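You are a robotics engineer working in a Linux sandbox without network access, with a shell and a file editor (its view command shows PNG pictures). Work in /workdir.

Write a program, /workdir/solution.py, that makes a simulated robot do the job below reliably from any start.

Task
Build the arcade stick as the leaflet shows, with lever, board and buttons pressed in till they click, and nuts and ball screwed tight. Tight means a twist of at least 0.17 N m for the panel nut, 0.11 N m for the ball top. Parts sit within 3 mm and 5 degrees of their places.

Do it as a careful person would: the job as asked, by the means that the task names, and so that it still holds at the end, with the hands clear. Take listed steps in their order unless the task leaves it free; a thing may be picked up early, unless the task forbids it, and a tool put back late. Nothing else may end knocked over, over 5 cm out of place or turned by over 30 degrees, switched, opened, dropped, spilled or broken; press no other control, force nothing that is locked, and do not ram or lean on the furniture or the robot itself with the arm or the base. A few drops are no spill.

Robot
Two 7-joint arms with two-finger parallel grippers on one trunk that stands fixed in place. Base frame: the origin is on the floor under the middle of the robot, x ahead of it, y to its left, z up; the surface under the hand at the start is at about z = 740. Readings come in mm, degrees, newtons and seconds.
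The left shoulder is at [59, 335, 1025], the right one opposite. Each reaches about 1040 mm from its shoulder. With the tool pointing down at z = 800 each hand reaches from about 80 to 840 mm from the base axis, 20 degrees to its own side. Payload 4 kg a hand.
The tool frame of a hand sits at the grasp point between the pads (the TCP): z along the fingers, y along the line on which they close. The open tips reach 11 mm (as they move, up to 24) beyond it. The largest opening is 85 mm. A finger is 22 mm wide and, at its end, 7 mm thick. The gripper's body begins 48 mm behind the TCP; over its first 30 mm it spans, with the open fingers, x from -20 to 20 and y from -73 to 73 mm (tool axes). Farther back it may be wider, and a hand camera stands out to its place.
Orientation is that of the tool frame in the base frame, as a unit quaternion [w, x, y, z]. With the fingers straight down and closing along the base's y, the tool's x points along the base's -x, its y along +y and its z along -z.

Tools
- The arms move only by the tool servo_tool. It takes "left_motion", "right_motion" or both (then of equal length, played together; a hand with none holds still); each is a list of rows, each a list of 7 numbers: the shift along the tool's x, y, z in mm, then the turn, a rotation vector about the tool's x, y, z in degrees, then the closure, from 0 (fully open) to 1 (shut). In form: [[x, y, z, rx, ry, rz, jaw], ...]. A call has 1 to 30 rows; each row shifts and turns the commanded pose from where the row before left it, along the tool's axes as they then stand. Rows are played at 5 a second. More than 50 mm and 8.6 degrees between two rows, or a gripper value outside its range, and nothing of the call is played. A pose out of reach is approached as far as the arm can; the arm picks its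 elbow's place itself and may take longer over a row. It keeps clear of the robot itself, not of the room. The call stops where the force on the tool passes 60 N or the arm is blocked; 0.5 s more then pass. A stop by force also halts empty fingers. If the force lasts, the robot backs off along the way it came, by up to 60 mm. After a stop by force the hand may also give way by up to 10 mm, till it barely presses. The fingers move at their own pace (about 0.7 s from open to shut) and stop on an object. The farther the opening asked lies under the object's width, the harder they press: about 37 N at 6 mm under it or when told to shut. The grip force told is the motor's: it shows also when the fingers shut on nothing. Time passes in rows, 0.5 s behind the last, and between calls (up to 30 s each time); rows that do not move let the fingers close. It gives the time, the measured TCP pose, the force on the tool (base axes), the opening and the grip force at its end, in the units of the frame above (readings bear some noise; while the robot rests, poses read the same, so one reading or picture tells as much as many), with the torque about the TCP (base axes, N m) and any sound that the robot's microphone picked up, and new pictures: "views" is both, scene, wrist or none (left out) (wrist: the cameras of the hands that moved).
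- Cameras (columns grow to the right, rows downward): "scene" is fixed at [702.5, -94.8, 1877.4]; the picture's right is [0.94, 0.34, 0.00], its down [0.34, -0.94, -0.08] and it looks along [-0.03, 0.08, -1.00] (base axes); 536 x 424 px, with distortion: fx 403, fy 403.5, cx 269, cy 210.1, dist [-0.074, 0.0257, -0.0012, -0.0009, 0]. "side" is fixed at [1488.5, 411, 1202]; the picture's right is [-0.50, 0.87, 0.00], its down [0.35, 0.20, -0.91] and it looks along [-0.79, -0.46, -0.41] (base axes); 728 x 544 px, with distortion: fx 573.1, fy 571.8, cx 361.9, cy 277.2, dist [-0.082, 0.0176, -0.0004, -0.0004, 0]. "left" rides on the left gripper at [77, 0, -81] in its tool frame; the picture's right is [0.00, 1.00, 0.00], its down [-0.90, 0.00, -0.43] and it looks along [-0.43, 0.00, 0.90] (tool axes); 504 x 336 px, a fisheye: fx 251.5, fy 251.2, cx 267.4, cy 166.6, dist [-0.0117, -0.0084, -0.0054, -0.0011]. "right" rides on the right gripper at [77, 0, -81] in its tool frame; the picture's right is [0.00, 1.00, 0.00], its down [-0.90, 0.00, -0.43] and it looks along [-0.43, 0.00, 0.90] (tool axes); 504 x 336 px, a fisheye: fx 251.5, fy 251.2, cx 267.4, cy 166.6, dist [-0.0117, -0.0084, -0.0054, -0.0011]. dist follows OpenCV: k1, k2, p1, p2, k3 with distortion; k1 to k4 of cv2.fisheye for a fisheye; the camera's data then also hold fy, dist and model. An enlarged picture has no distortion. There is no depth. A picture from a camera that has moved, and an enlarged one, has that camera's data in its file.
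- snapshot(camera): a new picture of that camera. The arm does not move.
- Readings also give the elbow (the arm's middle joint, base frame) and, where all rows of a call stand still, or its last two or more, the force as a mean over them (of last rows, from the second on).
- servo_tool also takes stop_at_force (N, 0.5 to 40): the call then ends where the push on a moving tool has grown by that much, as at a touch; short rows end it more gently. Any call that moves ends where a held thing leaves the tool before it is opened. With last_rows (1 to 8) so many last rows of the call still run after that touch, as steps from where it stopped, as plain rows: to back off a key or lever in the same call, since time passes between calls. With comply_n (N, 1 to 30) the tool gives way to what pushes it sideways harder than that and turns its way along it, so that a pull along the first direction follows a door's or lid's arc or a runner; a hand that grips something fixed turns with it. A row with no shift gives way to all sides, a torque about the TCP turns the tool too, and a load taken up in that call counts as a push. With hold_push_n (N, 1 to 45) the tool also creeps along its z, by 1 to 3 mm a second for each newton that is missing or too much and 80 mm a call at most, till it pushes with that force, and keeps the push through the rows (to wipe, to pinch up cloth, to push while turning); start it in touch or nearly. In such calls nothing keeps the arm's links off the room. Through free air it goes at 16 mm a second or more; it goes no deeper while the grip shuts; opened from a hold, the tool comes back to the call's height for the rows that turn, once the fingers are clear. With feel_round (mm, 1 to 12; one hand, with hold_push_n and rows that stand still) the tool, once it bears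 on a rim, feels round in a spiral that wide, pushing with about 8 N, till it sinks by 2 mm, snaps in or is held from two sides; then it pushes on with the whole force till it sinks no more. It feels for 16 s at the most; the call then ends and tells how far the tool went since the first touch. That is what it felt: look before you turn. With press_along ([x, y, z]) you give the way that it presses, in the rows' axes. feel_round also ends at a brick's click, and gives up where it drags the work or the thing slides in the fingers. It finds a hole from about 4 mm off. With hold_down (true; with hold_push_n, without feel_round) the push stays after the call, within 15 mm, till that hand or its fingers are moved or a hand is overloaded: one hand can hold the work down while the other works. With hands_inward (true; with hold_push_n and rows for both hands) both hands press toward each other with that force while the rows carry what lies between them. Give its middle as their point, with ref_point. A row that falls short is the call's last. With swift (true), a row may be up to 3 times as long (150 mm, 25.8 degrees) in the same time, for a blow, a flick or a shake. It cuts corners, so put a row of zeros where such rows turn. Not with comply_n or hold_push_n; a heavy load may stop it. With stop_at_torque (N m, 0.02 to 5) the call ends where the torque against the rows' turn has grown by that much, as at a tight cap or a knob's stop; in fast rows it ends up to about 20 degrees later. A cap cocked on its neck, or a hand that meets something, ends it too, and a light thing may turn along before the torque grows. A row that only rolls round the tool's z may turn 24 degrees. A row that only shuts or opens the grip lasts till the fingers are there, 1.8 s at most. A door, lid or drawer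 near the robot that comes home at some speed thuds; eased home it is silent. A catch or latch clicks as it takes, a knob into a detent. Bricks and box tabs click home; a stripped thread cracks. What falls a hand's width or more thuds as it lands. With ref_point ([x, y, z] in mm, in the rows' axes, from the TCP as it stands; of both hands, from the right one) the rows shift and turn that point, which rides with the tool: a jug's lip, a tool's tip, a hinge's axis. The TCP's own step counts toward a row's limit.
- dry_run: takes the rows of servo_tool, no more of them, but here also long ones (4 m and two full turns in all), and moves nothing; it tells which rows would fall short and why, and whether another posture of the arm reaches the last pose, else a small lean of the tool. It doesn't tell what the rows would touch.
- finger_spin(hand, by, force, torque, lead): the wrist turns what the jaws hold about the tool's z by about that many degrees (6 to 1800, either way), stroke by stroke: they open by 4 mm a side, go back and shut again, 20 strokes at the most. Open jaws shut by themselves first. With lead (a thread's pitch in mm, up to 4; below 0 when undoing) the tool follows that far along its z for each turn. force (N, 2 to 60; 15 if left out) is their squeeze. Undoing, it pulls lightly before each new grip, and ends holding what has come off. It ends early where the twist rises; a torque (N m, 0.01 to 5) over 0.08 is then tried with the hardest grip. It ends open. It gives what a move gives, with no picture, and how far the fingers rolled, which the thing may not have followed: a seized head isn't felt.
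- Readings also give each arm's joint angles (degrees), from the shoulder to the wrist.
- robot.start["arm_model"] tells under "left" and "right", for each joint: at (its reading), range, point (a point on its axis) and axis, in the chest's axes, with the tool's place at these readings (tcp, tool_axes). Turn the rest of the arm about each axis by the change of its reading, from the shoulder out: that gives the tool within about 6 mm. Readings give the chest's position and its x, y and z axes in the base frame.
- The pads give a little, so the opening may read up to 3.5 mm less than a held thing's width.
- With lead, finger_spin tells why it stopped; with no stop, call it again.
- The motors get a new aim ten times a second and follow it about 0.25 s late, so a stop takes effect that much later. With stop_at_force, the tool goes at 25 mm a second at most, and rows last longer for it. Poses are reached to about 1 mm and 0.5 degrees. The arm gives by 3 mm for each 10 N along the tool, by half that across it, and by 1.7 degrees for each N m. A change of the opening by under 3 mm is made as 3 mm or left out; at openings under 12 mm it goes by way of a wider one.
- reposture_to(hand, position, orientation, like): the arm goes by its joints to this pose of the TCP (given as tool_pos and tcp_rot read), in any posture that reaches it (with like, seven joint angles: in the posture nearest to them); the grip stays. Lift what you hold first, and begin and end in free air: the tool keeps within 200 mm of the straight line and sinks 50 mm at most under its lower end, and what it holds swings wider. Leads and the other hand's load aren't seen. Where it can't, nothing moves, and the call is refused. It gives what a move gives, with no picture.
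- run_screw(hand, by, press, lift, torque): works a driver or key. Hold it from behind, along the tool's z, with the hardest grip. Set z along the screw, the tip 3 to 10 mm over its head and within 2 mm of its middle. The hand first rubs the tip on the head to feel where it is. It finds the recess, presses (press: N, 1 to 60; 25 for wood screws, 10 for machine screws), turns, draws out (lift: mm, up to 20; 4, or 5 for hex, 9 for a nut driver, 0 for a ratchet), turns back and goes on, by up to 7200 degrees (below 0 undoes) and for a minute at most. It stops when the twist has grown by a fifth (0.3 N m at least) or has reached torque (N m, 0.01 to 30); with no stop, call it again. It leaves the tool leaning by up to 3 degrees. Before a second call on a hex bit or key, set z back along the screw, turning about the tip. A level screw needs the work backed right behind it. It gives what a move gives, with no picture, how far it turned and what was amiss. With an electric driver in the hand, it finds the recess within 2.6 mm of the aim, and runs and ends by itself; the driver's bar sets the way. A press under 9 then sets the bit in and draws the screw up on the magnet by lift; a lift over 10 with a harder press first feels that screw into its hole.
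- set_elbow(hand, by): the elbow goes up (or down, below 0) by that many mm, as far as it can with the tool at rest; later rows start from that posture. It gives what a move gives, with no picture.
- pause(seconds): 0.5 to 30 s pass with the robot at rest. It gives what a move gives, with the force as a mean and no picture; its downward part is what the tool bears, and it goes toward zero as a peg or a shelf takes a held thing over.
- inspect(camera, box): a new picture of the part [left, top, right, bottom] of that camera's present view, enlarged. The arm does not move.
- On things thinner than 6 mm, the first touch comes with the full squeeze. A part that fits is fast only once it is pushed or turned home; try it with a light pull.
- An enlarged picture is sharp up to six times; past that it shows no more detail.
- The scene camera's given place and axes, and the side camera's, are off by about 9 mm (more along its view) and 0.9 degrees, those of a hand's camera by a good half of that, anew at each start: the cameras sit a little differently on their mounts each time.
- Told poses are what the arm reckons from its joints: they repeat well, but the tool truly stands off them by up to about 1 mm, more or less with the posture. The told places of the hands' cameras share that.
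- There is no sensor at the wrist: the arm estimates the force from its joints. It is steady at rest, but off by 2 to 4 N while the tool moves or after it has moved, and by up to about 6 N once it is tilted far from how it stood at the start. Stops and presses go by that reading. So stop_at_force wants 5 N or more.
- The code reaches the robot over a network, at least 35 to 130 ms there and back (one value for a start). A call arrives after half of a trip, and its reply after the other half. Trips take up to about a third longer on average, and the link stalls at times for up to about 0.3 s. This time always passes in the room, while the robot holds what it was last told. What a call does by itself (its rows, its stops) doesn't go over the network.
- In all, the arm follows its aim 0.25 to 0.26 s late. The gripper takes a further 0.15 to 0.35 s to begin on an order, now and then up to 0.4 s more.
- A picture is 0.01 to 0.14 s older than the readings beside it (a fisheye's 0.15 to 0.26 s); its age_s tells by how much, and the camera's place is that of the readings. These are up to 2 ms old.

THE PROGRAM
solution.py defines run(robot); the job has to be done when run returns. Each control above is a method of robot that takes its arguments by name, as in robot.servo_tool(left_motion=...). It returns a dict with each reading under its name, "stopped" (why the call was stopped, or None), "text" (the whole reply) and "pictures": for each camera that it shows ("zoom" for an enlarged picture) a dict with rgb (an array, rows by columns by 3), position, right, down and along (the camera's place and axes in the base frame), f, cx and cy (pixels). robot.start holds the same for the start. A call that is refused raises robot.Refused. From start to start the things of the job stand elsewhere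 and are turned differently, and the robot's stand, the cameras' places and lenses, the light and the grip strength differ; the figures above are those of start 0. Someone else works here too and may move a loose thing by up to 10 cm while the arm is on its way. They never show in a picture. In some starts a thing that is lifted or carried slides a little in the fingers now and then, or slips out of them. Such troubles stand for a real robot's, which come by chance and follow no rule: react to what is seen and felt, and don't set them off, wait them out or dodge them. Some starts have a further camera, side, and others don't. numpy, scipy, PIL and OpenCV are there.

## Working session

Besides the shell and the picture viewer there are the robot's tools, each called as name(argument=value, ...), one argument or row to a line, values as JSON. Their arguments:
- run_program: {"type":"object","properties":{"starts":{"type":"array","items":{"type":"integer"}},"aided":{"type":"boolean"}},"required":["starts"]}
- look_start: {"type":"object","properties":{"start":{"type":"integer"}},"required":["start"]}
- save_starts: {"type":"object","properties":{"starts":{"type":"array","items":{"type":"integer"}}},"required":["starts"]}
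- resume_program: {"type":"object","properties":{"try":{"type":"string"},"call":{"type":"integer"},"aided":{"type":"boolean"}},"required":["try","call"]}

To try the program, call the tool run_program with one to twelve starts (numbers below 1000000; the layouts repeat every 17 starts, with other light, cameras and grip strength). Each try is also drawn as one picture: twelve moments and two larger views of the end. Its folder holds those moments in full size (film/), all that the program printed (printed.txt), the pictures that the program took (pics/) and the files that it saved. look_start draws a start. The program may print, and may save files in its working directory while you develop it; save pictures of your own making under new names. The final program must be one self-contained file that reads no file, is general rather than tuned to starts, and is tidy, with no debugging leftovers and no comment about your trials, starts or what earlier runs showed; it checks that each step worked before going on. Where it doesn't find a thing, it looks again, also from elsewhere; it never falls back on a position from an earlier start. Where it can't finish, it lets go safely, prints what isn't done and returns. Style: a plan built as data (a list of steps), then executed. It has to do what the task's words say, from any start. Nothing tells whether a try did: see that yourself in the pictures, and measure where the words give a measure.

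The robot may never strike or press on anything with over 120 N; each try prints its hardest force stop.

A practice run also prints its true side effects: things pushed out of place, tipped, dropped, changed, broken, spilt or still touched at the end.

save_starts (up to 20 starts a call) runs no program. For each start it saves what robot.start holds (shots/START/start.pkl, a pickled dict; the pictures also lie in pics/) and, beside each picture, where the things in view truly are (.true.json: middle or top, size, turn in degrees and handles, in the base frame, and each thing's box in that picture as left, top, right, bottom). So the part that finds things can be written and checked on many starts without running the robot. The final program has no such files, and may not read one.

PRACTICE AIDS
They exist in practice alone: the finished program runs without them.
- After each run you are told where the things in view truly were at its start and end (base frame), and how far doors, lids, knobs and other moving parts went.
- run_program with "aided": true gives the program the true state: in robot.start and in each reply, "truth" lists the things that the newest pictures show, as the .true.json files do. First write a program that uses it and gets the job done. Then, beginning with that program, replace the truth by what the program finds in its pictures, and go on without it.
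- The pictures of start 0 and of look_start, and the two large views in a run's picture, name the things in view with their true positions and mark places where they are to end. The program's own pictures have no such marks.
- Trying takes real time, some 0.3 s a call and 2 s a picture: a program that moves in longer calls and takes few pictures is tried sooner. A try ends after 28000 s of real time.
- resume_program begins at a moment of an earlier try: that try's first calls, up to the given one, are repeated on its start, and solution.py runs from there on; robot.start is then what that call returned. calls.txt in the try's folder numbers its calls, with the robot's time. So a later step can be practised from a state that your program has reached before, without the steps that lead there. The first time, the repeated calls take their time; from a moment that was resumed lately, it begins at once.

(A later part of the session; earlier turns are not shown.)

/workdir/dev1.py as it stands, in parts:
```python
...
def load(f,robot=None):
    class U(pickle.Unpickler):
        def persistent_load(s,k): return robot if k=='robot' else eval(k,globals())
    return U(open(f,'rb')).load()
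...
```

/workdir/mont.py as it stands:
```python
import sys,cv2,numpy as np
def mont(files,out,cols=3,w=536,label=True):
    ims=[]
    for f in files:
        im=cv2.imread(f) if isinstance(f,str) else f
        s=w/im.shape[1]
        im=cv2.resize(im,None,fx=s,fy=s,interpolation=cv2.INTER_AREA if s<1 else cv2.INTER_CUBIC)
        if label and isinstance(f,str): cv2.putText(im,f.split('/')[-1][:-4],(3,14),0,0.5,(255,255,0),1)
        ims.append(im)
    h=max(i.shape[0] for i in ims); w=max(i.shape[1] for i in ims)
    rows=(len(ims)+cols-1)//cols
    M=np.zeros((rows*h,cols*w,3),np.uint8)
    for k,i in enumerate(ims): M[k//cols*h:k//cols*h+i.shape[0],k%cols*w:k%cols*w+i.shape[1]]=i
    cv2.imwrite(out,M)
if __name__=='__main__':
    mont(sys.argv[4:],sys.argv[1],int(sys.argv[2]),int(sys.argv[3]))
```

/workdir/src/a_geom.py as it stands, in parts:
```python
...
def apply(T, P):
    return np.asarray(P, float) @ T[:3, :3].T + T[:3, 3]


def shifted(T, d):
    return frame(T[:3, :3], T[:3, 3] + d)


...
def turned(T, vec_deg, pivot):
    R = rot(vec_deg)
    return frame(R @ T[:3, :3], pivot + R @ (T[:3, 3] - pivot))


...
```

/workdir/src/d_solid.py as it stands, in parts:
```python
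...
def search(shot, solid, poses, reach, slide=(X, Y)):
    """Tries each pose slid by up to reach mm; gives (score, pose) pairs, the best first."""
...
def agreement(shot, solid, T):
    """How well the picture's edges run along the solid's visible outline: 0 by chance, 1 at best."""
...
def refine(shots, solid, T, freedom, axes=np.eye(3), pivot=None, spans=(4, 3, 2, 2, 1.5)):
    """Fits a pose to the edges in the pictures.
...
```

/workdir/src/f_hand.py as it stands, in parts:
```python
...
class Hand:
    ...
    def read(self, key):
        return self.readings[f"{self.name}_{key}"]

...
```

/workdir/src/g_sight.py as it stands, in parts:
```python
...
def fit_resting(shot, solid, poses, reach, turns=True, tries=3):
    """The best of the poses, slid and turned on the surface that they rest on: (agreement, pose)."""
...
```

```bash
cd /workdir && cat f.sh; tail -n +1095 runs/049_start45/log.txt | ./f.sh 210 | head -90; ls runs/049_start45 | head -30
```

```text
#!/bin/bash
sed -E "s/ keys\{.*//; s/servo_tool /S /; s/reposture_to position=/R /; s/stop_at_force/saf/; s/(left|right)=//; s/\.0([],])/\1/g; s/ dq[0-9.]+//; s/\(left hand\)|\(right hand\)//; s/STOP stopped (in row [0-9]+)?[^[]*the force on the tool changed.*/STOPF \1/" | cut -c1-${1:-190}
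## TROUBLE fit the ball the lever has come out of its clips
1706 t3143.9 S 5r[-0,0,-42.7,0,0,0]j1.00 -> l [627.8,347.3,930.1] F[-0.7,1.8,-0.9] M[-0.48,-0.17,-0.03] w34.7 g41.0  
1707 t3144.7 S 1r[0,0,0,0,0,0]j1.00 -> l [627.8,347.3,929.7] F[-0.6,1.9,-0.9] M[-0.5,-0.15,0] w34.7 g40.5  
1708 tNone inspect camera=left box=[209, 156, 339, 287] pic50
## load ball [0.92 0.92] 1.89 [ 0.87 -0.28 -0.4 ] [-0. 0. -0.] v050
1709 t3149.9 R [574.3, 379.4, 871.4] -> l [574.2,379.8,871.3] F[-1.5,1.3,0.2] M[-0.33,-0.31,0.15] w34.7 g40.8 q[14,53,45,70,-33,85,-80]  
1710 t3154.9 R [627.4, 346.6, 934.4] -> l [627.3,346.9,934.2] F[-1.2,0.8,-0.5] M[-0.27,-0.19,0.06] w34.7 g40.9 q[-2,40,0,69,0,71,4]  
1711 t3155.7 S 1r[0,0,0,0,0,0]j1.00 -> l [627.3,346.8,934.5] F[-1.1,0.8,-0.5] M[-0.27,-0.19,0.05] w34.7 g40.1  
1712 tNone inspect camera=left box=[208, 154, 339, 285] pic51
## load ball [0.88 0.88] 1.40 [-0.39 0.27 0.3 ] [0.  0.  0.11] v051
1713 t3157.1 S 3r[0.4,-0.3,54.7,-0,-0,-0.1]j1.00 -> l [628.1,346.5,879.9] F[-1.1,1.3,0.5] M[-0.43,-0.12,0.11] w34.7 g41.1  
1714 t3159.3 S 9r[0,-0,23,-0,-0,-0]j1.00 saf=7 -> l [627.9,347,862.5] F[-0.8,1.5,2.1] M[-0.32,-0.26,0.02] w34.7 g40.5 STOPF in row 8
1715 t3160.5 S 1r[0,0,0,0,0,0]j0.42 -> l [627.9,347,862.6] F[-1.4,1.5,1.8] M[-0.36,-0.18,0.1] w49.6 g0.0  
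1716 t3161.9 S 4r[-0,0,-35,0,0,0]j0.42 -> l [628,346.8,898.4] F[-0.6,-0.2,0.9] M[-0.18,-0.07,0] w49.6 g0.1  
1717 t3163.1 S 3r[-0,-0.2,-45,0,0,0]j0.42 -> l [627.2,347,942.4] F[-0.7,-0.1,1] M[-0.1,-0.03,0.14] w49.6 g0.0  
1718 t3166.3 R [270, 630, 1110] -> l [269.3,629.9,1110.4] F[-1.2,2.3,0.3] M[-0.34,-0.19,0.13] w49.6 g0.1 q[-54,7,2,87,0,86,0]  
1719 tNone snapshot camera=scene pic52
1720 tNone inspect camera=scene box=[0, 0, 184, 147] pic53
1721 tNone inspect camera=scene box=[0, 138, 184, 285] pic54
1722 tNone inspect camera=scene box=[0, 277, 184, 424] pic55
1723 tNone inspect camera=scene box=[176, 0, 360, 147] pic56
1724 tNone inspect camera=scene box=[176, 138, 360, 285] pic57
1725 tNone inspect camera=scene box=[176, 277, 360, 424] pic58
1726 tNone inspect camera=scene box=[352, 0, 536, 147] pic59
1727 tNone inspect camera=scene box=[352, 138, 536, 285] pic60
1728 tNone inspect camera=scene box=[352, 277, 536, 424] pic61
## survey []  ball>151@[620, 349, 811]u
1729 t3181.0 R [628, 348.6, 929.9] cpu10.3 -> l [628,348.5,929.5] F[-1,1.2,1.3] M[-0.24,-0.18,0.11] w49.6 g0.0 q[-2,40,-1,70,0,70,2]  
1730 t3182.3 S 1r[0,0,0,0,0,0]j0.00 -> l [627.9,348.7,929.5] F[-1.1,1.2,1.2] M[-0.24,-0.19,0.1] w85.1 g0.1  
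1731 t3183.1 S 1r[0,0,0,0,0,0]j0.00 -> l [627.9,348.7,929.5] F[-1.1,1.2,1.3] M[-0.23,-0.17,0.11] w85.1 g0.1  
1732 tNone snapshot camera=left pic62
## locate case 0.81 [ 1.03 -0.23 1.67] 0.14 v052
1733 t3187.0 S 1r[0,0,0,0,0,0]j0.00 cpu3.0 -> l [627.9,348.7,929.5] F[-1.2,1.3,1.2] M[-0.25,-0.2,0.12] w85.1 g0.0  
1734 tNone inspect camera=left box=[216, 82, 326, 193] pic63
## seat 0.62 [-0.04 -0.79 0. ] [648.96 264.47] -92.92 v053
1735 t3189.6 S 1r[0,0,0,0,0,0]j1.00 cpu0.6 -> l [627.9,348.7,929.5] F[-1.1,1.3,1.2] M[-0.25,-0.19,0.12] w0.0 g35.4  
1736 t3192.0 S 9r[1.2,1,62,0,0,0]j1.00 -> l [633.1,347.9,886.2] F[-1.4,1.1,28.3] M[-0.26,0.24,0.1] w0.0 g34.4  
1737 t3193.3 S 5r[0,0,10,0,0,0]j1.00 saf=7 -> l [634.5,348.5,887.5] F[-0.6,0.8,7] M[-0.2,0.17,0.07] w0.0 g35.4 STOPF in row 4
## touch [ 5.33 0.91 27.57]
1738 t3195.3 S 6r[-2.6,0.5,4.9,0,0,0]j1.00 -> l [633,348.1,887.5] F[0.3,1.8,10.3] M[-0.4,0.11,0.02] w0.0 g34.2  
1739 t3197.1 S 6r[-1.6,0.1,5,0,0,0]j1.00 -> l [632.8,347.6,887.3] F[0.3,1,17.7] M[-0.3,0.28,0.11] w0.0 g33.9  
1740 t3198.9 S 6r[-1.5,0,5,0,0,0]j1.00 -> l [633.2,348.4,886.2] F[0.9,1.4,22.9] M[-0.25,0.11,0.11] w0.0 g34.2  
1741 t3200.8 S 6r[-1.5,0.3,5,0,0,0]j1.00 -> l [633,348.3,886.1] F[0.4,2.3,30.1] M[-0.31,0.01,0.14] w0.0 g33.6  
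1742 t3202.6 S 6r[-1.6,0,5,0,0,0]j1.00 -> l [633,348.3,886] F[-0.7,1.9,37] M[-0.34,0.09,0.14] w0.0 g34.1  
1743 t3204.4 S 6r[-1.8,0.1,5,0,0,0]j1.00 -> l [632.8,348.2,886] F[-1,2.4,45.1] M[-0.32,0.08,0.17] w0.0 g33.7  
1744 t3206.2 S 6r[-1.8,-0,5,0,0,0]j1.00 -> l [632.7,348.2,885.9] F[-0.7,2.9,51.7] M[-0.32,0.11,0.16] w0.0 g33.7  
1745 t3208.0 S 6r[-1.7,-0.2,5,0,0,0]j1.00 -> l [632.5,348,885.9] F[-0.5,2.3,58.3] M[-0.34,0.11,0.18] w0.0 g33.9  
1746 t3209.1 S 6r[-1.5,-0.1,5,0,0,0]j1.00 -> l [633.5,348.6,886.6] F[-2.7,-0.1,5.9] M[-0.16,-0.14,0.08] w0.0 g35.6 STOP stopped in row 3 : the force on the tool passed its limit at 62 N (the readings are from a
## pressed [ -1.3 -1.2 -22.4] [ 4.33 1.01 26.67] ['pop']
1747 t3212.8 S 15r[0,0,0,0,0,0]j1.00 hold_push_n=45 -> l [639.3,348.3,887.3] F[-9.6,-0.1,45.4] M[-0.16,0.49,-0.01] w0.0 g33.4  ['stops so far: 1, the hardest at 62 N']
## leaned [-8.2 -1.2 17.1] [10.13 0.71 27.37] ['pop']
1748 t3215.4 S 10r[0,0,0,0,0,0]j1.00 hold_push_n=1 -> l [632.6,348.3,887.9] F[0.4,0.7,0.5] M[-0.23,0.06,0.03] w0.0 g34.8  ['stops so far: 1, the hardest at 62 N']
1749 t3216.8 S 4r[-4.2,0.7,17.8,0.2,-4.1,-0.1]j1.00 -> l [633.9,347.8,885.9] F[-0.6,0.7,23.8] M[-0.24,0.1,-0.02] w0.0 g34.5  ['stops so far: 1, the hardest at 62 N']
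1750 t3218.7 S 6r[0,0,-70,0,0,0]j1.00 -> l [629.5,347.7,940.5] F[0.6,-0.7,0] M[0.03,0.12,-0.06] w0.0 g35.8  ['stops so far: 1, the hardest at 62 N']
calls.txt
film
film.png
log.txt
pics
printed.txt
solution.py
v001.jpg
v001.pkl
v002.jpg
v002.pkl
v003.jpg
v003.pkl
v004.jpg
v004.pkl
v005.jpg
v005.pkl
v006.jpg
v006.pkl
v007.jpg
v007.pkl
v008.jpg
v008.pkl
v009.jpg
v009.pkl
v010.jpg
v010.pkl
v011.jpg
v011.pkl
v012.jpg
```

```bash
cd /workdir && python3 mont.py tmp/m.png 3 420 runs/049_start45/v048.jpg runs/049_start45/v049.jpg runs/049_start45/v050.jpg runs/049_start45/v051.jpg runs/049_start45/v052.jpg runs/049_start45/v053.jpg
```

```text
(no output)
```

View /workdir/tmp/m.png

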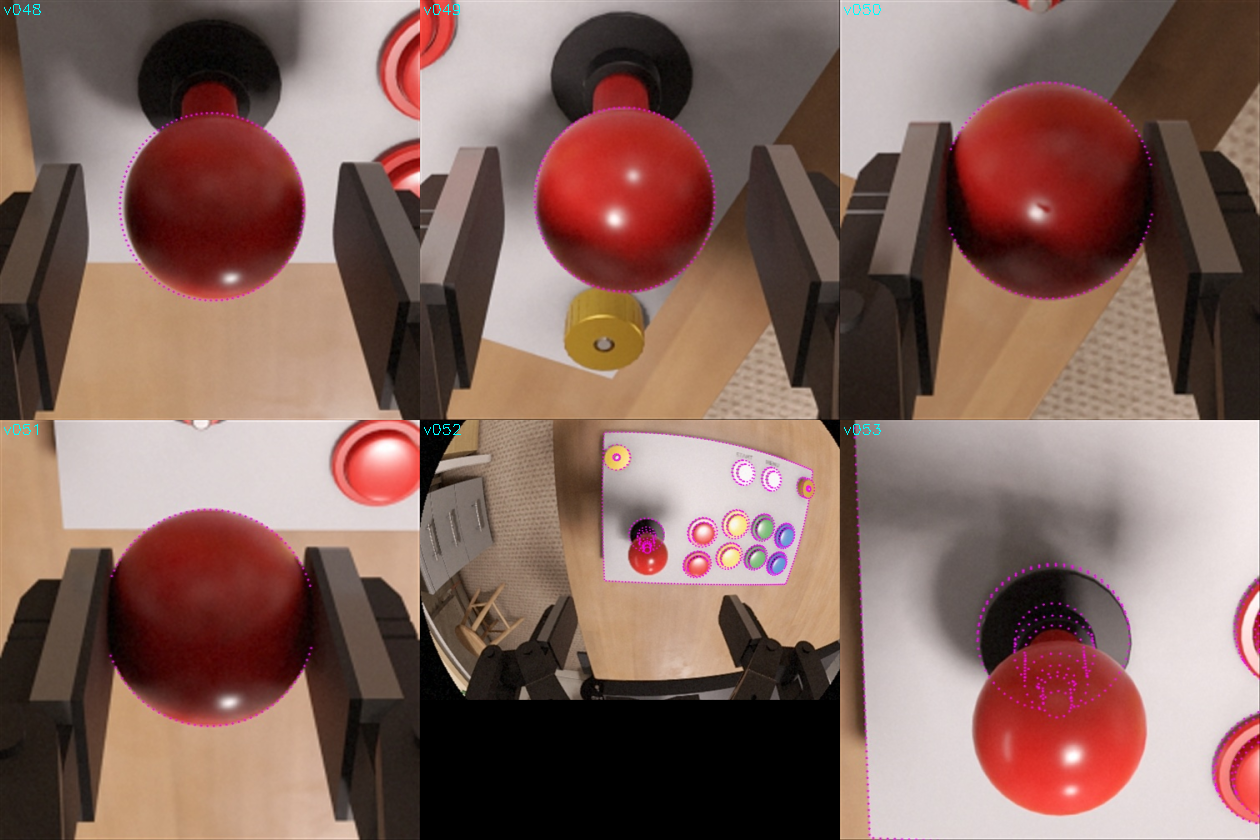

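```bash
cd /workdir && sed -n 120,232p src/d_solid.py; grep -n "def fit_resting" -A22 src/g_sight.py; cat tmp/ed.py; cat dry.py
```

```text
def silhouette(shot, solid, T, grow=0.0):
    mask = np.zeros(shot.hidden.shape, np.uint8)
    hull = cv2.convexHull(np.clip(shot.project(apply(T, solid.cloud)), -3000, 3000).round().astype(np.int32))
    cv2.fillConvexPoly(mask, hull, 1)
    width = int(round(2 * abs(grow) * shot.scale(apply(T, solid.middle))))
    if width:
        cv2.polylines(mask, [hull], True, int(grow > 0), min(width, 200))
    return mask


def doubled(normal):
    return np.c_[normal[:, 0] ** 2 - normal[:, 1] ** 2, 2 * normal[:, 0] * normal[:, 1]]


def edge_field(shot, blur):
    """Per pixel, with a blank border: how clearly an edge runs there, as a vector at twice its normal's angle."""
    if blur not in shot.fields:
        image = cv2.GaussianBlur(shot.tone, (0, 0), math.sqrt(blur ** 2 - 0.5))
        gx, gy = (cv2.Sobel(image, cv2.CV_32F, *k, scale=0.125) for k in ((1, 0), (0, 1)))
        xx, yy, xy = (cv2.transform(a * b, np.ones((1, 3))) for a, b in ((gx, gx), (gy, gy), (gx, gy)))
        field = np.dstack([xx - yy, 2 * xy]) * ((shot.hidden == 0) / (xx + yy + np.float32(1.2 / blur ** 1.4)))[..., None]
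        shot.fields[blur] = np.pad(field, ((1, 1), (1, 1), (0, 0)))
    return shot.fields[blur]


def search(shot, solid, poses, reach, slide=(X, Y)):
    """Tries each pose slid by up to reach mm; gives (score, pose) pairs, the best first."""
    found = []
    for T in poses:
        middle = apply(T, solid.middle)
        _, uv, normal, weight = outline(shot, solid, T)
        span = int(reach * shot.scale(middle)) + 1
        keep = np.flatnonzero(((uv > -span) & (uv < shot.size + span)).all(1))
        if len(keep) < 8:
            continue
        keep = keep[np.linspace(0, len(keep) - 1, min(len(keep), 200)).astype(int)]
        uv, wanted = uv[keep], doubled(normal[keep]) * weight[keep, None] / weight[keep].sum()
        soft = 1.0 if span < 16 else 2.0 if span < 40 else 4.0
        stride = max(int(soft), span // 80)
        offsets = np.arange(-(span // stride), span // stride + 1) * stride
        field = edge_field(shot, soft)
        cols = np.clip(uv[:, :1].round().astype(int) + offsets, -1, shot.size[0]) + 1
        rows = np.clip(uv[:, 1:].round().astype(int) + offsets, -1, shot.size[1]) + 1
        patch = field.reshape(-1, 2).take(rows[:, :, None] * field.shape[1] + cols[:, None, :], axis=0)
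        score = (patch.reshape(len(uv), -1, 2) @ np.float32(wanted)[..., None]).sum(0).reshape(len(offsets), -1)
        score[np.hypot(offsets[:, None], offsets) > span] = -1
        i, j = np.unravel_index(score.argmax(), score.shape)
        ray = shot.rays(shot.project(middle) + (offsets[j], offsets[i]))
        up = np.cross(*slide)
        found.append((float(score[i, j]), shifted(T, shot.eye + ray * ((middle - shot.eye) @ up) / (ray @ up) - middle)))
    return sorted(found, key=lambda pair: -pair[0])


def agreement(shot, solid, T):
    """How well the picture's edges run along the solid's visible outline: 0 by chance, 1 at best."""
    _, uv, normal, weight = outline(shot, solid, T)
    shown = shot.shows(uv)
    if shown.sum() < np.clip(0.25 * len(uv), 10, 80):
        return 0.0
    field = shot.colours(uv[shown] + 1, edge_field(shot, 1.0))
    return float(np.average((field * doubled(normal[shown])).sum(1), weights=weight[shown]))


def edge_offsets(shot, uv, normal, span):
    """For each outline point, the distance along its normal to the nearest clear edge, and its strength."""
    s = np.arange(-span - 1.5, span + 1.6, 0.5)
    across = normal[:, None, ::-1] * (1, -1)
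    line = uv[:, None] + s[:, None] * normal[:, None]
    profile = sum(shot.colours(line + k * across, shot.tone) for k in (-1.2, 0, 1.2)) / 3
    slope = np.linalg.norm(profile[:, 2:] - profile[:, :-2], axis=2)
    before, here, after, s = slope[:, :-2], slope[:, 1:-1], slope[:, 2:], s[2:-2]
    merit = np.where((here >= before) & (here > after), here / (here + 3) * np.exp(-0.5 * (s / span) ** 2), 0)
    rows, k = np.arange(len(uv)), merit.argmax(1)
    a, b, c = before[rows, k], here[rows, k], after[rows, k]
    offset = s[k] + 0.25 * (a - c) / np.minimum(a - 2 * b + c, -1e-6)
    usable = (merit[rows, k] > 0) & shot.shows(line[:, 0]) & shot.shows(line[:, -1])
    return np.where(usable, offset, 0), usable * b * b / (b * b + 2.0)


def refine(shots, solid, T, freedom, axes=np.eye(3), pivot=None, spans=(4, 3, 2, 2, 1.5)):
    """Fits a pose to the edges in the pictures.

    freedom: how far it may plausibly shift (mm) and turn (degrees) along the given axes.
    """
    start, centre = T, apply(T, solid.middle) if pivot is None else pivot
    freedom, total = np.asarray(freedom, float), np.zeros(6)

    def moved(p):
        return shifted(turned(start, axes @ p[3:], centre), axes @ p[:3])

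    for span in spans:
        rows, offsets, weights = [], [], []
        for shot in shots:
            P, uv, normal, _ = outline(shot, solid, T)
            if not len(P):
                continue
            offset, weight = edge_offsets(shot, uv, normal, span)
            shifts = [axes[:, k] for k in range(3)] + [np.radians(np.cross(axes[:, k], P - centre)) for k in range(3)]
            rows.append(np.column_stack([((shot.project(P + 0.1 * d) - uv) * normal).sum(1) * 10 for d in shifts]))
            offsets.append(offset)
            weights.append(weight)
        if not rows:
            return T
        J, offset, weight = np.vstack(rows) * freedom, np.concatenate(offsets), np.concatenate(weights)
        step, prior = np.zeros(6), total / np.maximum(freedom, 1e-9)
        for width in span * np.array([0.8, 0.5, 0.35, 0.3, 0.3]):
            w = weight / (1 + ((offset - J @ step) / width) ** 2) ** 2
            step = np.linalg.solve(J.T @ (w[:, None] * J) + 3 * np.eye(6), J.T @ (w * offset) - 3 * prior)
        total = total + step * freedom
        T = moved(total)
    return T
29:def fit_resting(shot, solid, poses, reach, turns=True, tries=3):
30-    """The best of the poses, slid and turned on the surface that they rest on: (agreement, pose)."""
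31-    best = 0.0, poses[0]
32-    for _, T in search(shot, solid, poses, reach)[:tries]:
33-        step = min(4.0, 200 / solid.radius)
34-        for near in (15.0, 4.0) if reach > 30 else (4.0,):
35-            options = [turned(T, Z * step * k, apply(T, solid.middle)) for k in (range(-2, 3) if turns else [0])]
36-            T = (search(shot, solid, options, near) or [(0, T)])[0][1]
37-        T = refine([shot], solid, T, [4, 4, 0, 0, 0, 4 * turns])
38-        best = max(best, (agreement(shot, solid, T), T), key=lambda pair: pair[0])
39-    return best
40-
41-
42-def case_facing(shot, T):
43-    """The case's outline is the same after half a turn; its studs, pegs and brackets are not."""
44-    options = [T, T @ flat(0, 0, 0, 180)]
45-    return max(options, key=lambda T: sum(score for score, _ in search(shot, CASE_MARKS, [T], 4)))
46-
47-
48-def round_spots(view, inner, outer, count):
49-    """Pixels of a top view that edges run round at about these radii."""
50-    dx, dy = np.meshgrid(*[np.arange(-outer, outer + 1.0)] * 2)
51-    r2 = np.maximum(dx * dx + dy * dy, 1)
def sub(f,a,b,n=1):
    f='/workdir/src/'+[x for x in __import__('os').listdir('/workdir/src') if x.startswith(f+'_')][0]
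    s=open(f).read();assert a in s,(f,a);open(f,'w').write(s.replace(a,b,n))
def cut(f,a,b,new):
    f='/workdir/src/'+[x for x in __import__('os').listdir('/workdir/src') if x.startswith(f+'_')][0]
    s=open(f).read();i=s.index(a);j=s.index(b,i) if b else len(s);open(f,'w').write(s[:i]+new+s[j:])
"""offline logic test: perception and contact are stubbed, kinematics are real"""
exec(open('/workdir/dev1.py').read())
import traceback
LOG=[]
def trace(*a,**k):
    if a[0] in('stage','case','TROUBLE','WARN'): LOG.append(' '.join(f'{x:.0f}' if isinstance(x,float) else str(np.round(x,1)) if isinstance(x,np.ndarray) else str(x) for x in a))
def check(b,n): pass
class Refused(Exception): pass
def fake_call(h,control,**k):
    R=h.readings;n=h.name;out={'stopped':None};b=h.bench;b.calls+=1
    def put(T,q):
        x,y,z,w=Rotation.from_matrix(T[:3,:3]).as_quat();R[n+'_tcp_rot']=[w,x,y,z];R[n+'_tool_pos']=T[:3,3].copy();R[n+'_joint angles']=q
    if control=='reposture_to':
        w,x,y,z=k['orientation'];T=frame(Rotation.from_quat([x,y,z,w]).as_matrix(),k['position']);Q,ok=h.arm.solve(T,k['like'])
        if not ok[0] or h.arm.slack(Q[0])<0: trace('WARN','reposture refused',b.now);raise Refused('no')
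        put(T,Q[0])
    elif control=='servo_tool':
        T,q=h.pose,h.joints;warn=set()
        for r in k[n+'_motion']:
            if np.linalg.norm(r[:3])>50 or np.linalg.norm(r[3:5])>8.6 or abs(r[5])>(24 if np.linalg.norm(r[3:5])<1e-3 else 8.6): warn.add('row too long')
            if np.abs(r[:6]).max()<1e-9: continue
            T=T@frame(rot(r[3:6]),r[:3]);Q,ok=h.arm.solve(T,q);q=Q[0]
            if not ok[0]: warn.add('reach')
            if h.arm.slack(q)<0: warn.add(f'limit{np.minimum(q-h.arm.low,h.arm.high-q).argmin()+1}')
        if h.arm_room(h.arm.chain(q)[1],b.bodies())[0]<-3: warn.add('arm hits')
        if warn: trace('WARN',b.now,n,warn,traceback.extract_stack()[-4].name)
        put(T,q);R[n+'_width']=max(85*(1-r[6]),b.obstacle if r[6]>.99 else 0)
    elif control=='finger_spin': out.update({'stopped':'the twist rose to the torque asked for','fingers rolled':2160.})
    return out
Hand.call=fake_call
def fp(h,seated,above): h.move(seated);h.move(shifted(seated,Z*10));h.sounds.append('snap')
Hand.press=fp
class NoShot: blockers=[]
Hand.look=lambda h,*a:NoShot()
refine=lambda s,so,T,*a,**k:T
agreement=lambda *a:1.
class Dry(Builder):
    obstacle=0;calls=0;now=''
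    def locate(s,h,t,*a): return t.pose
    def locate_seat(s,*a): pass
    def check_load(s,h): return True
    def take_stock(s): pass
    def take(s,way,t): s.obstacle=way.note.width;return super().take(way,t)
    def slide(s,way,t): s.obstacle=4;trace('stage','slide',t.name,way.hand.name);return super().slide(way,t)
def jiggle(b,seed):
    rng=np.random.default_rng(seed)
    for t in b.things[1:]:
        for _ in range(20):
            big=t.solid.radius>70
            T=shifted(turned(t.pose,Z*rng.uniform(-1,1)*(10 if big else 180),t.middle),np.r_[rng.uniform(-1,1,2)*(15 if big else 25),0])
            P=apply(T,t.solid.cloud[::2])
            if clearance(b.bodies(t),P[None],0.)[0]>20: t.pose=T;break
def one(s):
    LOG.clear();t0=time.process_time();b=fake_bench(s,Dry);b.robot.Refused=Refused
    if s>=17: jiggle(b,s)
    for h in b.hands: h.bench=b
    im=plot(b,s);res='ok'
    for h in b.hands: h.move(shifted(h.aim,Z*max(0,1070-h.pose[2,3])));b.park(h)
    try:
        for st in PLAN[1:]:
            b.now=st.what;b.attempt(st)
            if st is PLAN[1]: im=np.hstack([im,plot(b,'set')])
    except Defeat as e: res=f'FAILED at {b.now}'
    except Exception: res=f'CRASH at {b.now} '+traceback.format_exc()[-700:]
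    cv2.imwrite(f'tmp/dry{s}.png',np.hstack([im,plot(b,'end')]))
    open(f'tmp/dry{s}.txt','w').write('\n'.join(LOG)+'\n')
    st=[l.split()[1]+(':'+l.split()[2] if l.split()[1]=='slide' else '') for l in LOG if l.startswith('stage')]
    return f"{s} {res} cpu{time.process_time()-t0:.0f} calls{b.calls} {' '.join(st)}"+''.join('\n    '+l[:150] for l in dict.fromkeys(l for l in LOG if l.startswith(('WARN','TROUBLE'))))
if __name__=='__main__':
    import multiprocessing as mp,io,contextlib
    TRIES=2
    def q(s):
        with contextlib.redirect_stdout(io.StringIO()): return one(s)
    with mp.get_context('fork').Pool(2) as p:
        for r in p.imap_unordered(q,eval(sys.argv[1])): print(r,flush=True)
```

```bash
cd /workdir && grep "^##" runs/045_start35/log.txt | tail -22 | cut -c1-170; echo ======; grep "^##" runs/045_start41/log.txt | grep -n "took panel" -A16 | cut -c1-170 | head -40
```

```text
## touch [ 1.44 -0.61 1.2 ]
## pressed [-0.3 -1.9 14. ] [ 1.14 -2.41 -0.7 ] ['snap']
## checkpoint s3 261
## stage board right 46.44 [ 0.2  0.04 -0.98] [ 0.1 -0.18 -0.98] [490.  0. 740.]
## locate board 0.88 [3.39 0.95 0. ] 0.32 v015
## took board 46.40 46.44
## load board [0.84 0.84 0.84] -1.39 [-0.58 -0.01 -0.2 ] [ 0.17 -0.46 0.13] v016
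## locate board 0.62 [0.12 0.42 0. ] 0.03 v017
## took board 33.80 34
## locate case 0.44 [-4.74 -9.09 1.09] 1.70 v018
## seat 0.07 [0.11 0.39 0. ] [576.67 150.01] -175.19 v019
## load board [0.57 0.77 0.68] 5.52 [-2.15 -0.57 5.52] [-0.17 -0.34 0.38] v020
## down 0.88 [ 0.39 -0.15]
## touch [ 0.13 -0.02 -2.09]
## pressed [-1.8 0. -0.5] [ 1.13 0.28 -9.39] []
## leaned [-18.5  8.9 41.8] [ 3.93 -0.42 -9.89] []
## touch [ 0.03 -0.52 -2.39]
## pressed [-1.6 3.6 49.4] [ 0.23 1.08 -9.59] []
## leaned [-0.2 2.9 46.5] [ 0.23 1.08 -9.59] []
## touch [-0.57 1.48 -3.69]
## pressed [-2.5 4.4 49. ] [ 0.13 1.28 -9.39] []
## leaned [-0.5 3.2 44.5] [ 0.03 1.28 -9.39] []
======
46:## took panel 9.50 10
47-## load panel [0.89 0.89 0.89] -2.18 [ 3.28 -0.71 -0.52] [-0.48 -0.16 -0.23] v020
48-## down 3.08 [0.07 0.6 ]
49-## felt 2.76 [0.47 1. ]
50-## down 2.76 [0.47 1. ]
51-## felt 2.14 [-3.73 3.4 ]
52-## down 2.16 [-3.73 3.5 ]
53-## felt 1.61 [-5.13 1.6 ]
54-## built panel 0.95 [-5.25 2.14 4.25] [] v021
55-## built panel 0.39 [ 0.77 -0.34 2.17] [] v022
56-## TROUBLE fit the panel the panel does not sit in its place
57-## survey []  case>122@[623, 177, 773]u panel>366@[619, 189, 754]u nut>136@[336, 132, 745]u
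58-## lost case 0.18 v023
59-## TROUBLE fit the panel the case is not where it was
60-## survey [] 
61-## lost case 0.19 v024
62-## TROUBLE fit the panel the case is not where it was
```

```bash
cd /workdir && python3 mont.py tmp/m.png 3 480 runs/045_start35/v018.jpg runs/045_start35/v019.jpg runs/045_start35/v020.jpg runs/045_start41/v020.jpg runs/045_start41/v021.jpg runs/045_start41/v022.jpg; grep -h "^## \(locate case\|seat\|calibrated\)" runs/045_start35/log.txt | cut -c1-150; cat dev1.py | head -70
```

```text
## calibrated left [0 0 0 6 2 1 0 3] 3 1.19 [ 3.7 -3.99 -0.7 ] [-0.1  0.06 0.12]
## calibrated right [0 0 0 9 1 1 0 3] 3 1.30 [-1.1 -3.04 5.52] [ 0.03 -0.1  0.02]
## locate case 0.61 [ 3.73 4.79 -3.08] 0.18 v007
## locate case 0.63 [ 7.53 4.48 -2.01] 3.26 v008
## locate case 0.43 [ 1.93 1.83 -1.46] 1.52 v012
## seat 0.16 [-0.4 -0.43 0. ] [581.29 158.71] -176.89 v013
## locate case 0.44 [-4.74 -9.09 1.09] 1.70 v018
## seat 0.07 [0.11 0.39 0. ] [576.67 150.01] -175.19 v019
exec(open('/workdir/devlib.py').read().replace("from mont import mont",""))
class Spy:
    """logs each call"""
    def __init__(s,robot,echo=False):
        s.r=robot;s.start=robot.start;s.Refused=robot.Refused;s.f=open('log.txt','w');s.n=0;s.p=0;s.truth=robot.start.get('truth');s.cpu=time.process_time()
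    def note(s,*a): print(*a,file=s.f,flush=True)
    def __getattr__(s,name):
        def f(**k):
            s.n+=1;cpu=time.process_time()-s.cpu
            h=k.get('hand') or ('left' if 'left_motion' in k else 'right' if 'right_motion' in k else None)
            a={q:(f'{len(v)}r{np.sum(v,0)[:6].round(1).tolist()}j{v[-1][6]:.2f}'.replace(' ','') if q.endswith('_motion') else np.round(v,1).tolist() if isinstance(v,(list,float)) else v) for q,v in k.items() if q not in('hand','orientation','like')};like=np.round(k.get('like',[])).tolist()
            a=' '.join(f'{q.replace("_motion","")}={v}' for q,v in a.items())
            try: r=getattr(s.r,name)(**k)
            except s.Refused as e: s.note(s.n,name,h,a,'REFUSED',e,like);s.n-=1;raise
            s.cpu=time.process_time();s.p+=len(r.get('pictures') or {})
            if r.get('truth'): s.truth=r['truth']
            o=f"{s.n} t{r.get('t')} {name} {a}"+(f' cpu{cpu:.1f}' if cpu>.5 else '')
            if h:
                extra=[l for l in r['text'].split('\n') if not l.startswith(('t:','left_','right_','chest','left joints','right joints','truth'))]
                o+=f" -> {h[0]} {r[h+'_tool_pos']} F{r[h+'_ft_force']} M{r[h+'_torque']} w{r[h+'_width']} g{r[h+'_grip_force']}".replace(', ',',')
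                if 'like' in k: o+=f" q{np.round(r[h+'_joint angles']).astype(int).tolist()} dq{np.abs(np.array(r[h+'_joint angles'])-k['like']).max():.1f}".replace(', ',',')
                o+=f" {('STOP '+r['stopped']) if r['stopped'] else ''} {extra or ''}"
                ks=[q for q in r if q not in('stopped','text','t','pictures','truth') and not q.startswith(('left_','right_','chest','left j','right j'))]
                if ks: o+=f" keys{ {q:r[q] for q in ks} }"
            else: o+=f' pic{s.p}'
            s.note(o);return r
        return f
KINDS={'arcade stick case':CASE,'top panel':PANEL,'shaft sleeve':SLEEVE,'dust cover':COVER,'lever unit':LEVER,'encoder board':BOARD,'arcade button':BUTTON,'small button':SMALL}
def truth_things(s):
    th={}
    for f in glob.glob(f'/workdir/shots/{s%17}/pics/*.true.json'):
        for t in json.load(open(f))['things']: th[t['name'],tuple(t['centre'])]=t
    out=[]
    for t in th.values():
        k=KINDS[t['name']];x,y,_=t['centre']
        if t['tilt']>45: T=flat(x,y,740,t['yaw']+LYING_YAW.get(t['name'],0))@k.rests['lying']
        else: T=flat(x,y,740,t['yaw'])@k.rests['upright']
        out.append(Thing(t['name'],k,None,T))
    e=pickle.load(open('/workdir/tmp/easels.pkl','rb'))[s%17]
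    out.append(Thing('easel',LEAFLET,None,flat(e[0],e[1],740,e[2])@LEAFLET.rests['upright']))
    return out
LYING_YAW={'lever unit':180}
def start_no(): return int(re.findall(r'start(\d+)',os.getcwd())[-1])
import re,copyreg
class _P(pickle.Pickler):
    def persistent_id(s,o):
        if isinstance(o,Spy): return 'robot'
        if isinstance(o,(Kind,Solid)):
            for k,v in globals().items():
                if v is o: return k
                if isinstance(v,Kind) and v.solid is o: return k+'.solid'
        if isinstance(o,type) and globals().get(o.__name__) is o and o.__module__ not in sys.modules.keys()-{'__main__','builtins',globals().get('__name__')}: return o.__name__
def save(o,f):
    with open(f,'wb') as h: _P(h).dump(o)
def load(f,robot=None):
    class U(pickle.Unpickler):
        def persistent_load(s,k): return robot if k=='robot' else eval(k,globals())
    return U(open(f,'rb')).load()
def report(b,s):
    tt=truth_things(s);o=''
    for t in b.things:
        c=[u for u in tt if u.kind is t.kind]
        if t.pose is None: o+=f' [{t.name} MISSING]'
        elif c:
            u=min(c,key=lambda u:np.linalg.norm(u.middle-t.middle));o+=f' {t.name[:3]}{np.linalg.norm(u.middle-t.middle):.0f}'
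            if t.kind.period or t.rest=='lying': o+=f'/{wrap(gap(u.pose,t.pose)[1],t.kind.period if t.rest=="upright" else 360):.0f}'
    return o
SPY=[None];NPIC=[0]
_init=Spy.__init__
def _i(s,r,**k): _init(s,r,**k);SPY[0]=s
```

View /workdir/tmp/m.png

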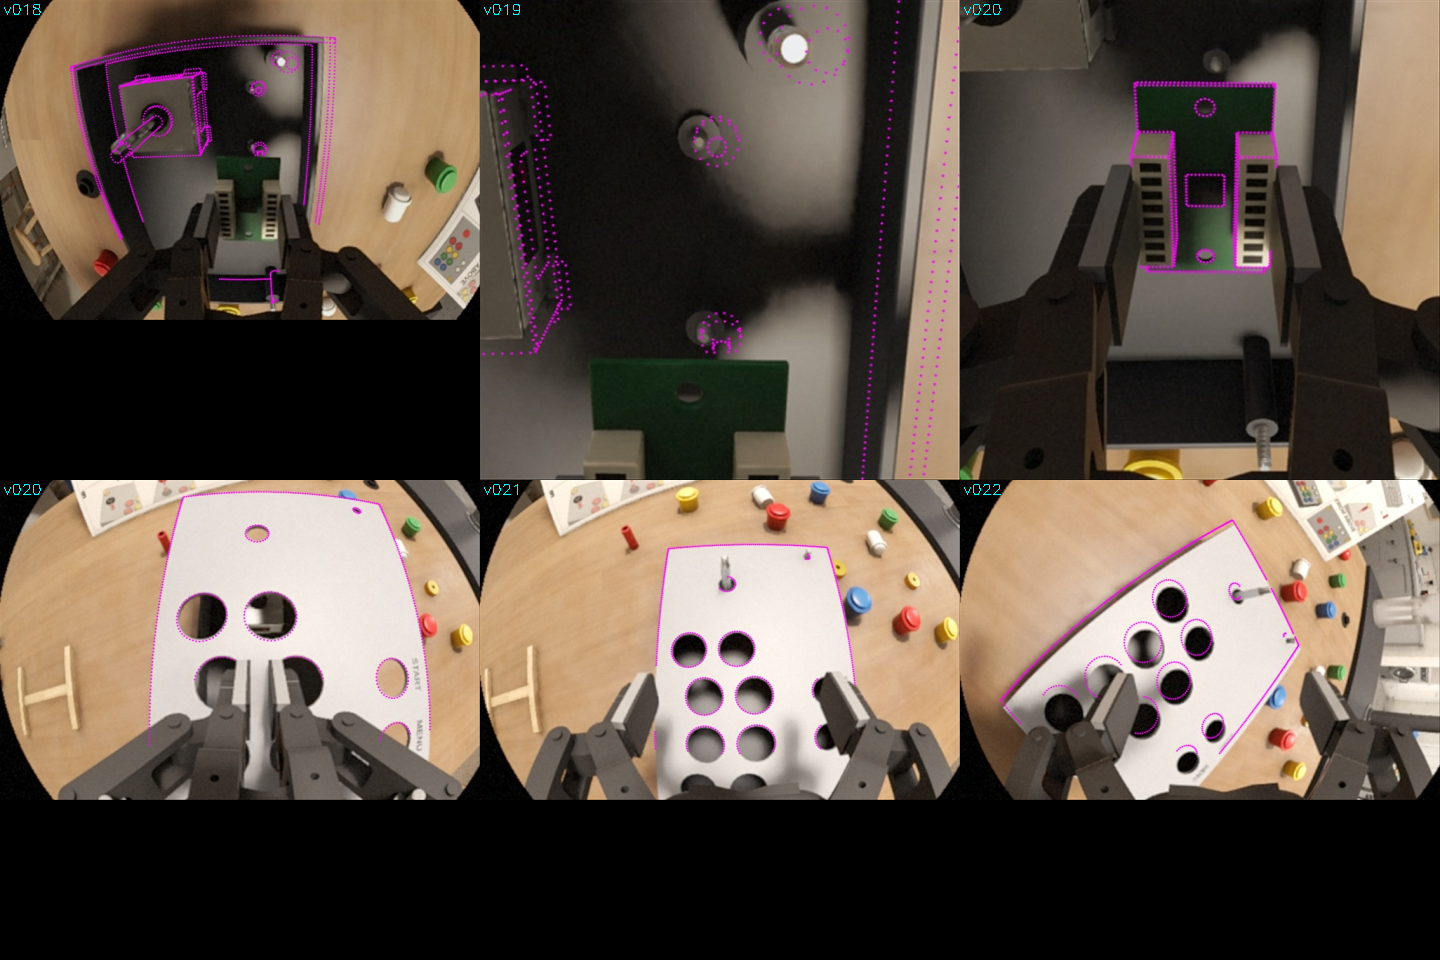

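```bash
cd /workdir && for r in runs/04[1-5]_*; do echo $r $(grep -h "^## seat" $r/log.txt | awk '{print $3}' | tr '\n' ' '); echo "   " $(grep -h "^## locate case" $r/log.txt | awk '{print $4}' | tr '\n' ' '); done; sed -n 70,110p dev1.py; sed -n 95,157p src/g_sight.py; grep -n "^CLEAR" src/*.py
```

```text
runs/041_start34
    0.81 0.71
runs/041_start35
    0.72 0.75
runs/041_start41
    0.82
runs/041_start45
    0.89 0.85
runs/042_start34
   
runs/043_start34
   
runs/044_start34
   
runs/045_start34 0.81 0.71 0.86 0.94 0.98 0.93 0.97 0.94 0.97 0.94 0.97 0.90
    0.77 0.75 0.70 0.73 0.75 0.88 0.92 0.90 0.90 0.94 0.87 0.93 0.91 0.92 0.92
runs/045_start35 0.16 0.07
    0.61 0.63 0.43 0.44
runs/045_start41 0.51 0.63
    0.82 0.75 0.67 0.76 0.71
runs/045_start45 0.74 0.71 0.56 0.61 0.96 0.93 0.91 0.91 0.93 0.91 0.89 0.86 0.97 0.94 0.91 0.89 0.84
    0.89 0.86 0.82 0.76 0.76 0.82 0.66 0.89 0.91 0.91 0.92 0.90 0.88 0.90 0.89 0.92 0.87 0.88 0.90 0.87
def _i(s,r,**k): _init(s,r,**k);SPY[0]=s
Spy.__init__=_i
def trace(*a,shot=None,items=()):
    msg=' '.join(f'{x:.2f}' if isinstance(x,float) else str(x).replace('  ',' ') for x in a)
    if shot is not None and SPY[0]:
        NPIC[0]+=1;n=f'v{NPIC[0]:03d}';msg+=' '+n
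        save((shot,items),n+'.pkl') if KEEP else None
        cv2.imwrite(n+'.jpg',draw(shot,items,504/shot.size[0] if not shot.fisheye else 1.5,gain=1.4))
    (SPY[0].note if SPY[0] else print)('##',msg)
KEEP=True
def _gs(s):
    d=dict(s.__dict__);d['rgb']=s.rgb.astype(np.uint8);d['fields']={};del d['smooth'],d['tone'];return d
def _ss(s,d):
    s.__dict__.update(d);s.rgb=np.float32(s.rgb);s.smooth=cv2.GaussianBlur(s.rgb,(0,0),.7);s.tone=cv2.transform(np.log(s.smooth+30),TONES)
Shot.__getstate__=_gs;Shot.__setstate__=_ss
def resume(robot,f,cls):
    robot=Spy(robot);b=load(f,robot);b.__class__=cls;robot.n=getattr(b,'calls',0)
    b.hands[0].readings.update({k:v for k,v in robot.start.items() if k!='pictures'})
    for h in b.hands:
        if not hasattr(h,'aim'): h.aim=h.pose
    return b
def check(b,name):
    b.calls=b.robot.n;trace('checkpoint',name,b.calls)
    try: save(b,name+'.pkl')
    except Exception as e: trace('no checkpoint',e)
def named(b,n): return [t for t in b.things if t.name==n and t.seat is None][0]
def why(h,ways,bodies,opening):
    for w in ways:
        G=np.array(w.poses);sp=hand_spheres(opening);c=placed(G,sp);r=sp[:,3]
        low=(c[...,2]-r).min()-740;room=clearance(bodies,c,r).min()
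        if h.arm.span(G).max()>760: continue
        i,Q=h.arm.postures(G[-1:])
        ar=h.arm_room(h.arm.chain(Q)[1],bodies) if len(Q) else None
        print(h.name,'z',G[-1][:3,2],'span',h.arm.span(G).round(),f'low {low:.1f}',(c[-1,:,2]-r).argmin(),f'room {room:.1f}',ar,h.arm.slack(Q) if len(Q) else '')
def fake_bench(s,cls):
    class R: start=pickle.load(open(f'/workdir/shots/{s%17}/start.pkl','rb'))
    b=cls(R);tt=truth_things(s)
    for t in b.things:
        c=[u for u in tt if u.kind is t.kind]
        if c: t.pose=c[0].pose;tt.remove(c[0])
    rng=np.random.default_rng(s);sh=Shot(R.start['pictures']['scene'])
    """Gives each thing the best possible place in a top view that no other has a better claim to: {thing: pose}."""
    found = {}

    def claim(thing, score, T):
        P = apply(T, thing.kind.solid.middle)
        if score > SURE and thing not in found and view.shows(view.project(P)) and (thing.kind is LEAFLET or possible(P)):
            found[thing] = T
            view.hide(silhouette(view, thing.solid, T, 3.0))

    for thing in [t for kind in (LEAFLET, PANEL, CASE) for t in things if t.kind is kind]:
        claim(thing, *large_sighting(view, thing))
    for kinds, inner, outer, count in (((LEVER, BOARD), 14, 32, 30), ((BUTTON, BALL, SMALL, NUT, COVER, SLEEVE), 5, 19, 34)):
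        group, seen = [t for t in things if t.kind in kinds], {}
        spots = round_spots(view, inner, outer, count) if group else []
        for thing in group:
            if thing.name not in seen:
                seen[thing.name] = sightings(view, thing, spots, floor)
        claims = [(thing, score, T) for thing in group for score, T in seen[thing.name]]
        for thing, score, T in sorted(claims, key=lambda c: -c[1] * c[0].likelihood(c[2])):
            claim(thing, score, T)
    return found


def adjust_camera(observations, marks, looseness, spread):
    """Finds how a camera sits off its told pose, from (shot, mark's index, pixel, distance) observations of level marks.

    looseness: by how many mm the marks may be off; spread: the same for the camera, in mm and degrees.
    Gives the camera's correction, the marks, and by how much each observation misses.
    """
    if len(observations) < 3:
        raise Trouble("too few buttons show")

    def model(x):
        return frame(rot(x[3:6] * spread[3:]), x[:3] * spread[:3]), marks + looseness * x[6:].reshape(-1, 2) @ [X, Y]

    def misses(x):
        fix, P = model(x)
        for shot, *_ in observations:
            shot.pose = shot.told @ fix
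        return np.array([[*(shot.project(P[i]) - uv) / (0.6 if shot.fisheye else 0.5),
                          (np.linalg.norm(P[i] - shot.eye) / far - 1) / 0.01 if far else 0] for shot, i, uv, far in observations])

    x, weights = np.zeros(6 + 2 * len(marks)), np.ones((len(observations), 1))
    for width in (12, 6, 3, 2, 2):
        x = least_squares(lambda x: np.r_[x, (misses(x) * weights).ravel()], x, max_nfev=4).x
        miss = np.linalg.norm(misses(x), axis=1)
        weights = 1 / np.sqrt(1 + (miss[:, None] / width) ** 2)
    return *model(x), miss


def mark_sightings(shots, marks, places, reach):
    """Where the pictures show the caps of standing buttons that are expected at these places."""
    out = []
    for shot in shots:
        for i, (thing, P) in enumerate(zip(marks, places)):
            ray = unit(P - shot.eye)
            if shot.shows(shot.project(P), 20) and min(-ray[2], ray @ shot.pose[:3, 2]) > 0.7:
                starts = [fit_resting(shot, BUTTON.solid, [frame(p=P - CAP + ray * off)], reach, False, 1)[1] for off in (0, -7, 7)]
                T = max((refine([shot], BUTTON.solid, T, [4, 4, 4, 0, 0, 0]) for T in starts), key=lambda T: agreement(shot, BUTTON.solid, T))
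                if agreement(shot, BUTTON.solid, T) * colour_share(shot, thing, T) > 0.4:
                    seen = apply(T, CAP)
                    out.append((shot, i, shot.project(seen), None if shot.fisheye else np.linalg.norm(seen - shot.eye)))
    return out
```

```bash
cd /workdir && cat > tmp/t1.py <<'E'
exec(open('/workdir/dev1.py').read())
for r in ('045_start35','045_start41','045_start34'):
  for l in open(f'runs/{r}/log.txt'):
    if l.startswith('## locate case'):
        n=l.split()[-1];shot,items=load(f'runs/{r}/{n}.pkl');solid,T=items[0]
        d=np.array([float(x) for x in re.search(r'\[(.*)\]',l)[1].split()])
        T0=shifted(T,-d);t0=time.process_time()
        mid=apply(T0,solid.middle);poses=[turned(T0,Z*a,mid) for a in np.arange(-2,3)*2]
        fits=[refine([shot],solid,fit_resting(shot,solid,[shifted(T,Z*up) for T in poses],12,True,2)[1],[3,3,3,0,0,1]) for up in (0,-4,4)]
        print(r,n,round(agreement(shot,solid,T),2),'|',*[f"{agreement(shot,solid,F):.2f} {(F-T)[:2,3].round(1)} {F[2,3]-740:.1f} {gap(F,T)[1]:.1f};" for F in fits],round(time.process_time()-t0,1))
        if int(n[1:])>24: break
E
OMP_NUM_THREADS=1 python3 tmp/t1.py
```

```text
045_start35 v007 0.65 | 0.65 [-0.1 -0.1] -3.3 0.1; 0.82 [-2.5 -3.2] -6.6 0.3; 0.59 [4.9 1.9] 1.6 0.3; 1.3
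045_start35 v008 0.68 | 0.69 [-0.1 -0. ] -2.1 0.0; 0.82 [-3.2 -2.9] -7.1 0.0; 0.58 [4.1 3.8] 2.4 0.0; 1.0
045_start35 v012 0.46 | 0.48 [-1.3  0.3] -2.2 2.0; 0.79 [-5.3 -4.5] -7.0 1.6; 0.35 [6.  4.5] 4.1 1.5; 1.3
045_start35 v018 0.42 | 0.42 [ 0. -0.] 1.1 0.0; 0.72 [0.  5.1] -7.3 0.1; 0.46 [ 0. -3.] 4.5 0.1; 2.1
045_start41 v003 0.82 | 0.86 [-1.3  0.1] 2.1 0.0; 0.75 [-6.7  0. ] -2.1 0.0; 0.86 [-0.7  0.3] 2.6 0.2; 1.4
045_start41 v004 0.79 | 0.55 [ 4.9 14.1] 1.8 0.1; 0.48 [16.3 17.9] -6.3 0.1; 0.69 [1.  3.1] 2.4 0.1; 1.4
045_start41 v008 0.69 | 0.69 [-0.  0.] 1.5 0.0; 0.54 [-2.1 -0.6] -1.9 0.1; 0.52 [ 2.6 -0.1] 4.1 0.5; 1.3
045_start41 v015 0.77 | 0.77 [ 0. -0.] 1.4 0.0; 0.65 [ 1.9 -2.7] -1.9 0.3; 0.77 [0. 0.] 1.4 0.0; 1.9
045_start41 v018 0.75 | 0.75 [-0. -0.] 2.1 0.0; 0.75 [-0.  0.] 2.0 0.0; 0.75 [-0.  0.] 2.1 0.0; 2.1
045_start34 v008 0.85 | 0.85 [0. 0.] -2.4 0.0; 0.85 [ 0. -0.] -2.5 0.0; 0.54 [-5. -8.] 1.9 0.5; 1.2
045_start34 v009 0.79 | 0.79 [0. 0.] -2.3 0.0; 0.79 [0. 0.] -2.4 0.0; 0.54 [-3.3 -2.8] 1.0 0.3; 1.1
045_start34 v015 0.78 | 0.78 [-0.  0.] -2.2 0.0; 0.78 [-0.  0.] -2.2 0.0; 0.47 [ 2.7 -6.9] 2.0 0.0; 1.2
045_start34 v021 0.75 | 0.75 [ 0. -0.] -1.9 0.0; 0.75 [0.6 0.4] -2.2 0.4; 0.61 [-1.4 -0.1] 0.2 0.3; 1.8
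045_start34 v024 0.8 | 0.80 [0. 0.] -2.2 0.0; 0.80 [-0.  0.] -2.2 0.0; 0.80 [ 0. -0.] -2.1 0.0; 2.0
045_start34 v029 0.9 | 0.90 [0. 0.] -0.7 0.0; 0.90 [0.1 0. ] -0.9 0.0; 0.57 [-2.  -6.3] 3.1 0.0; 1.2
```

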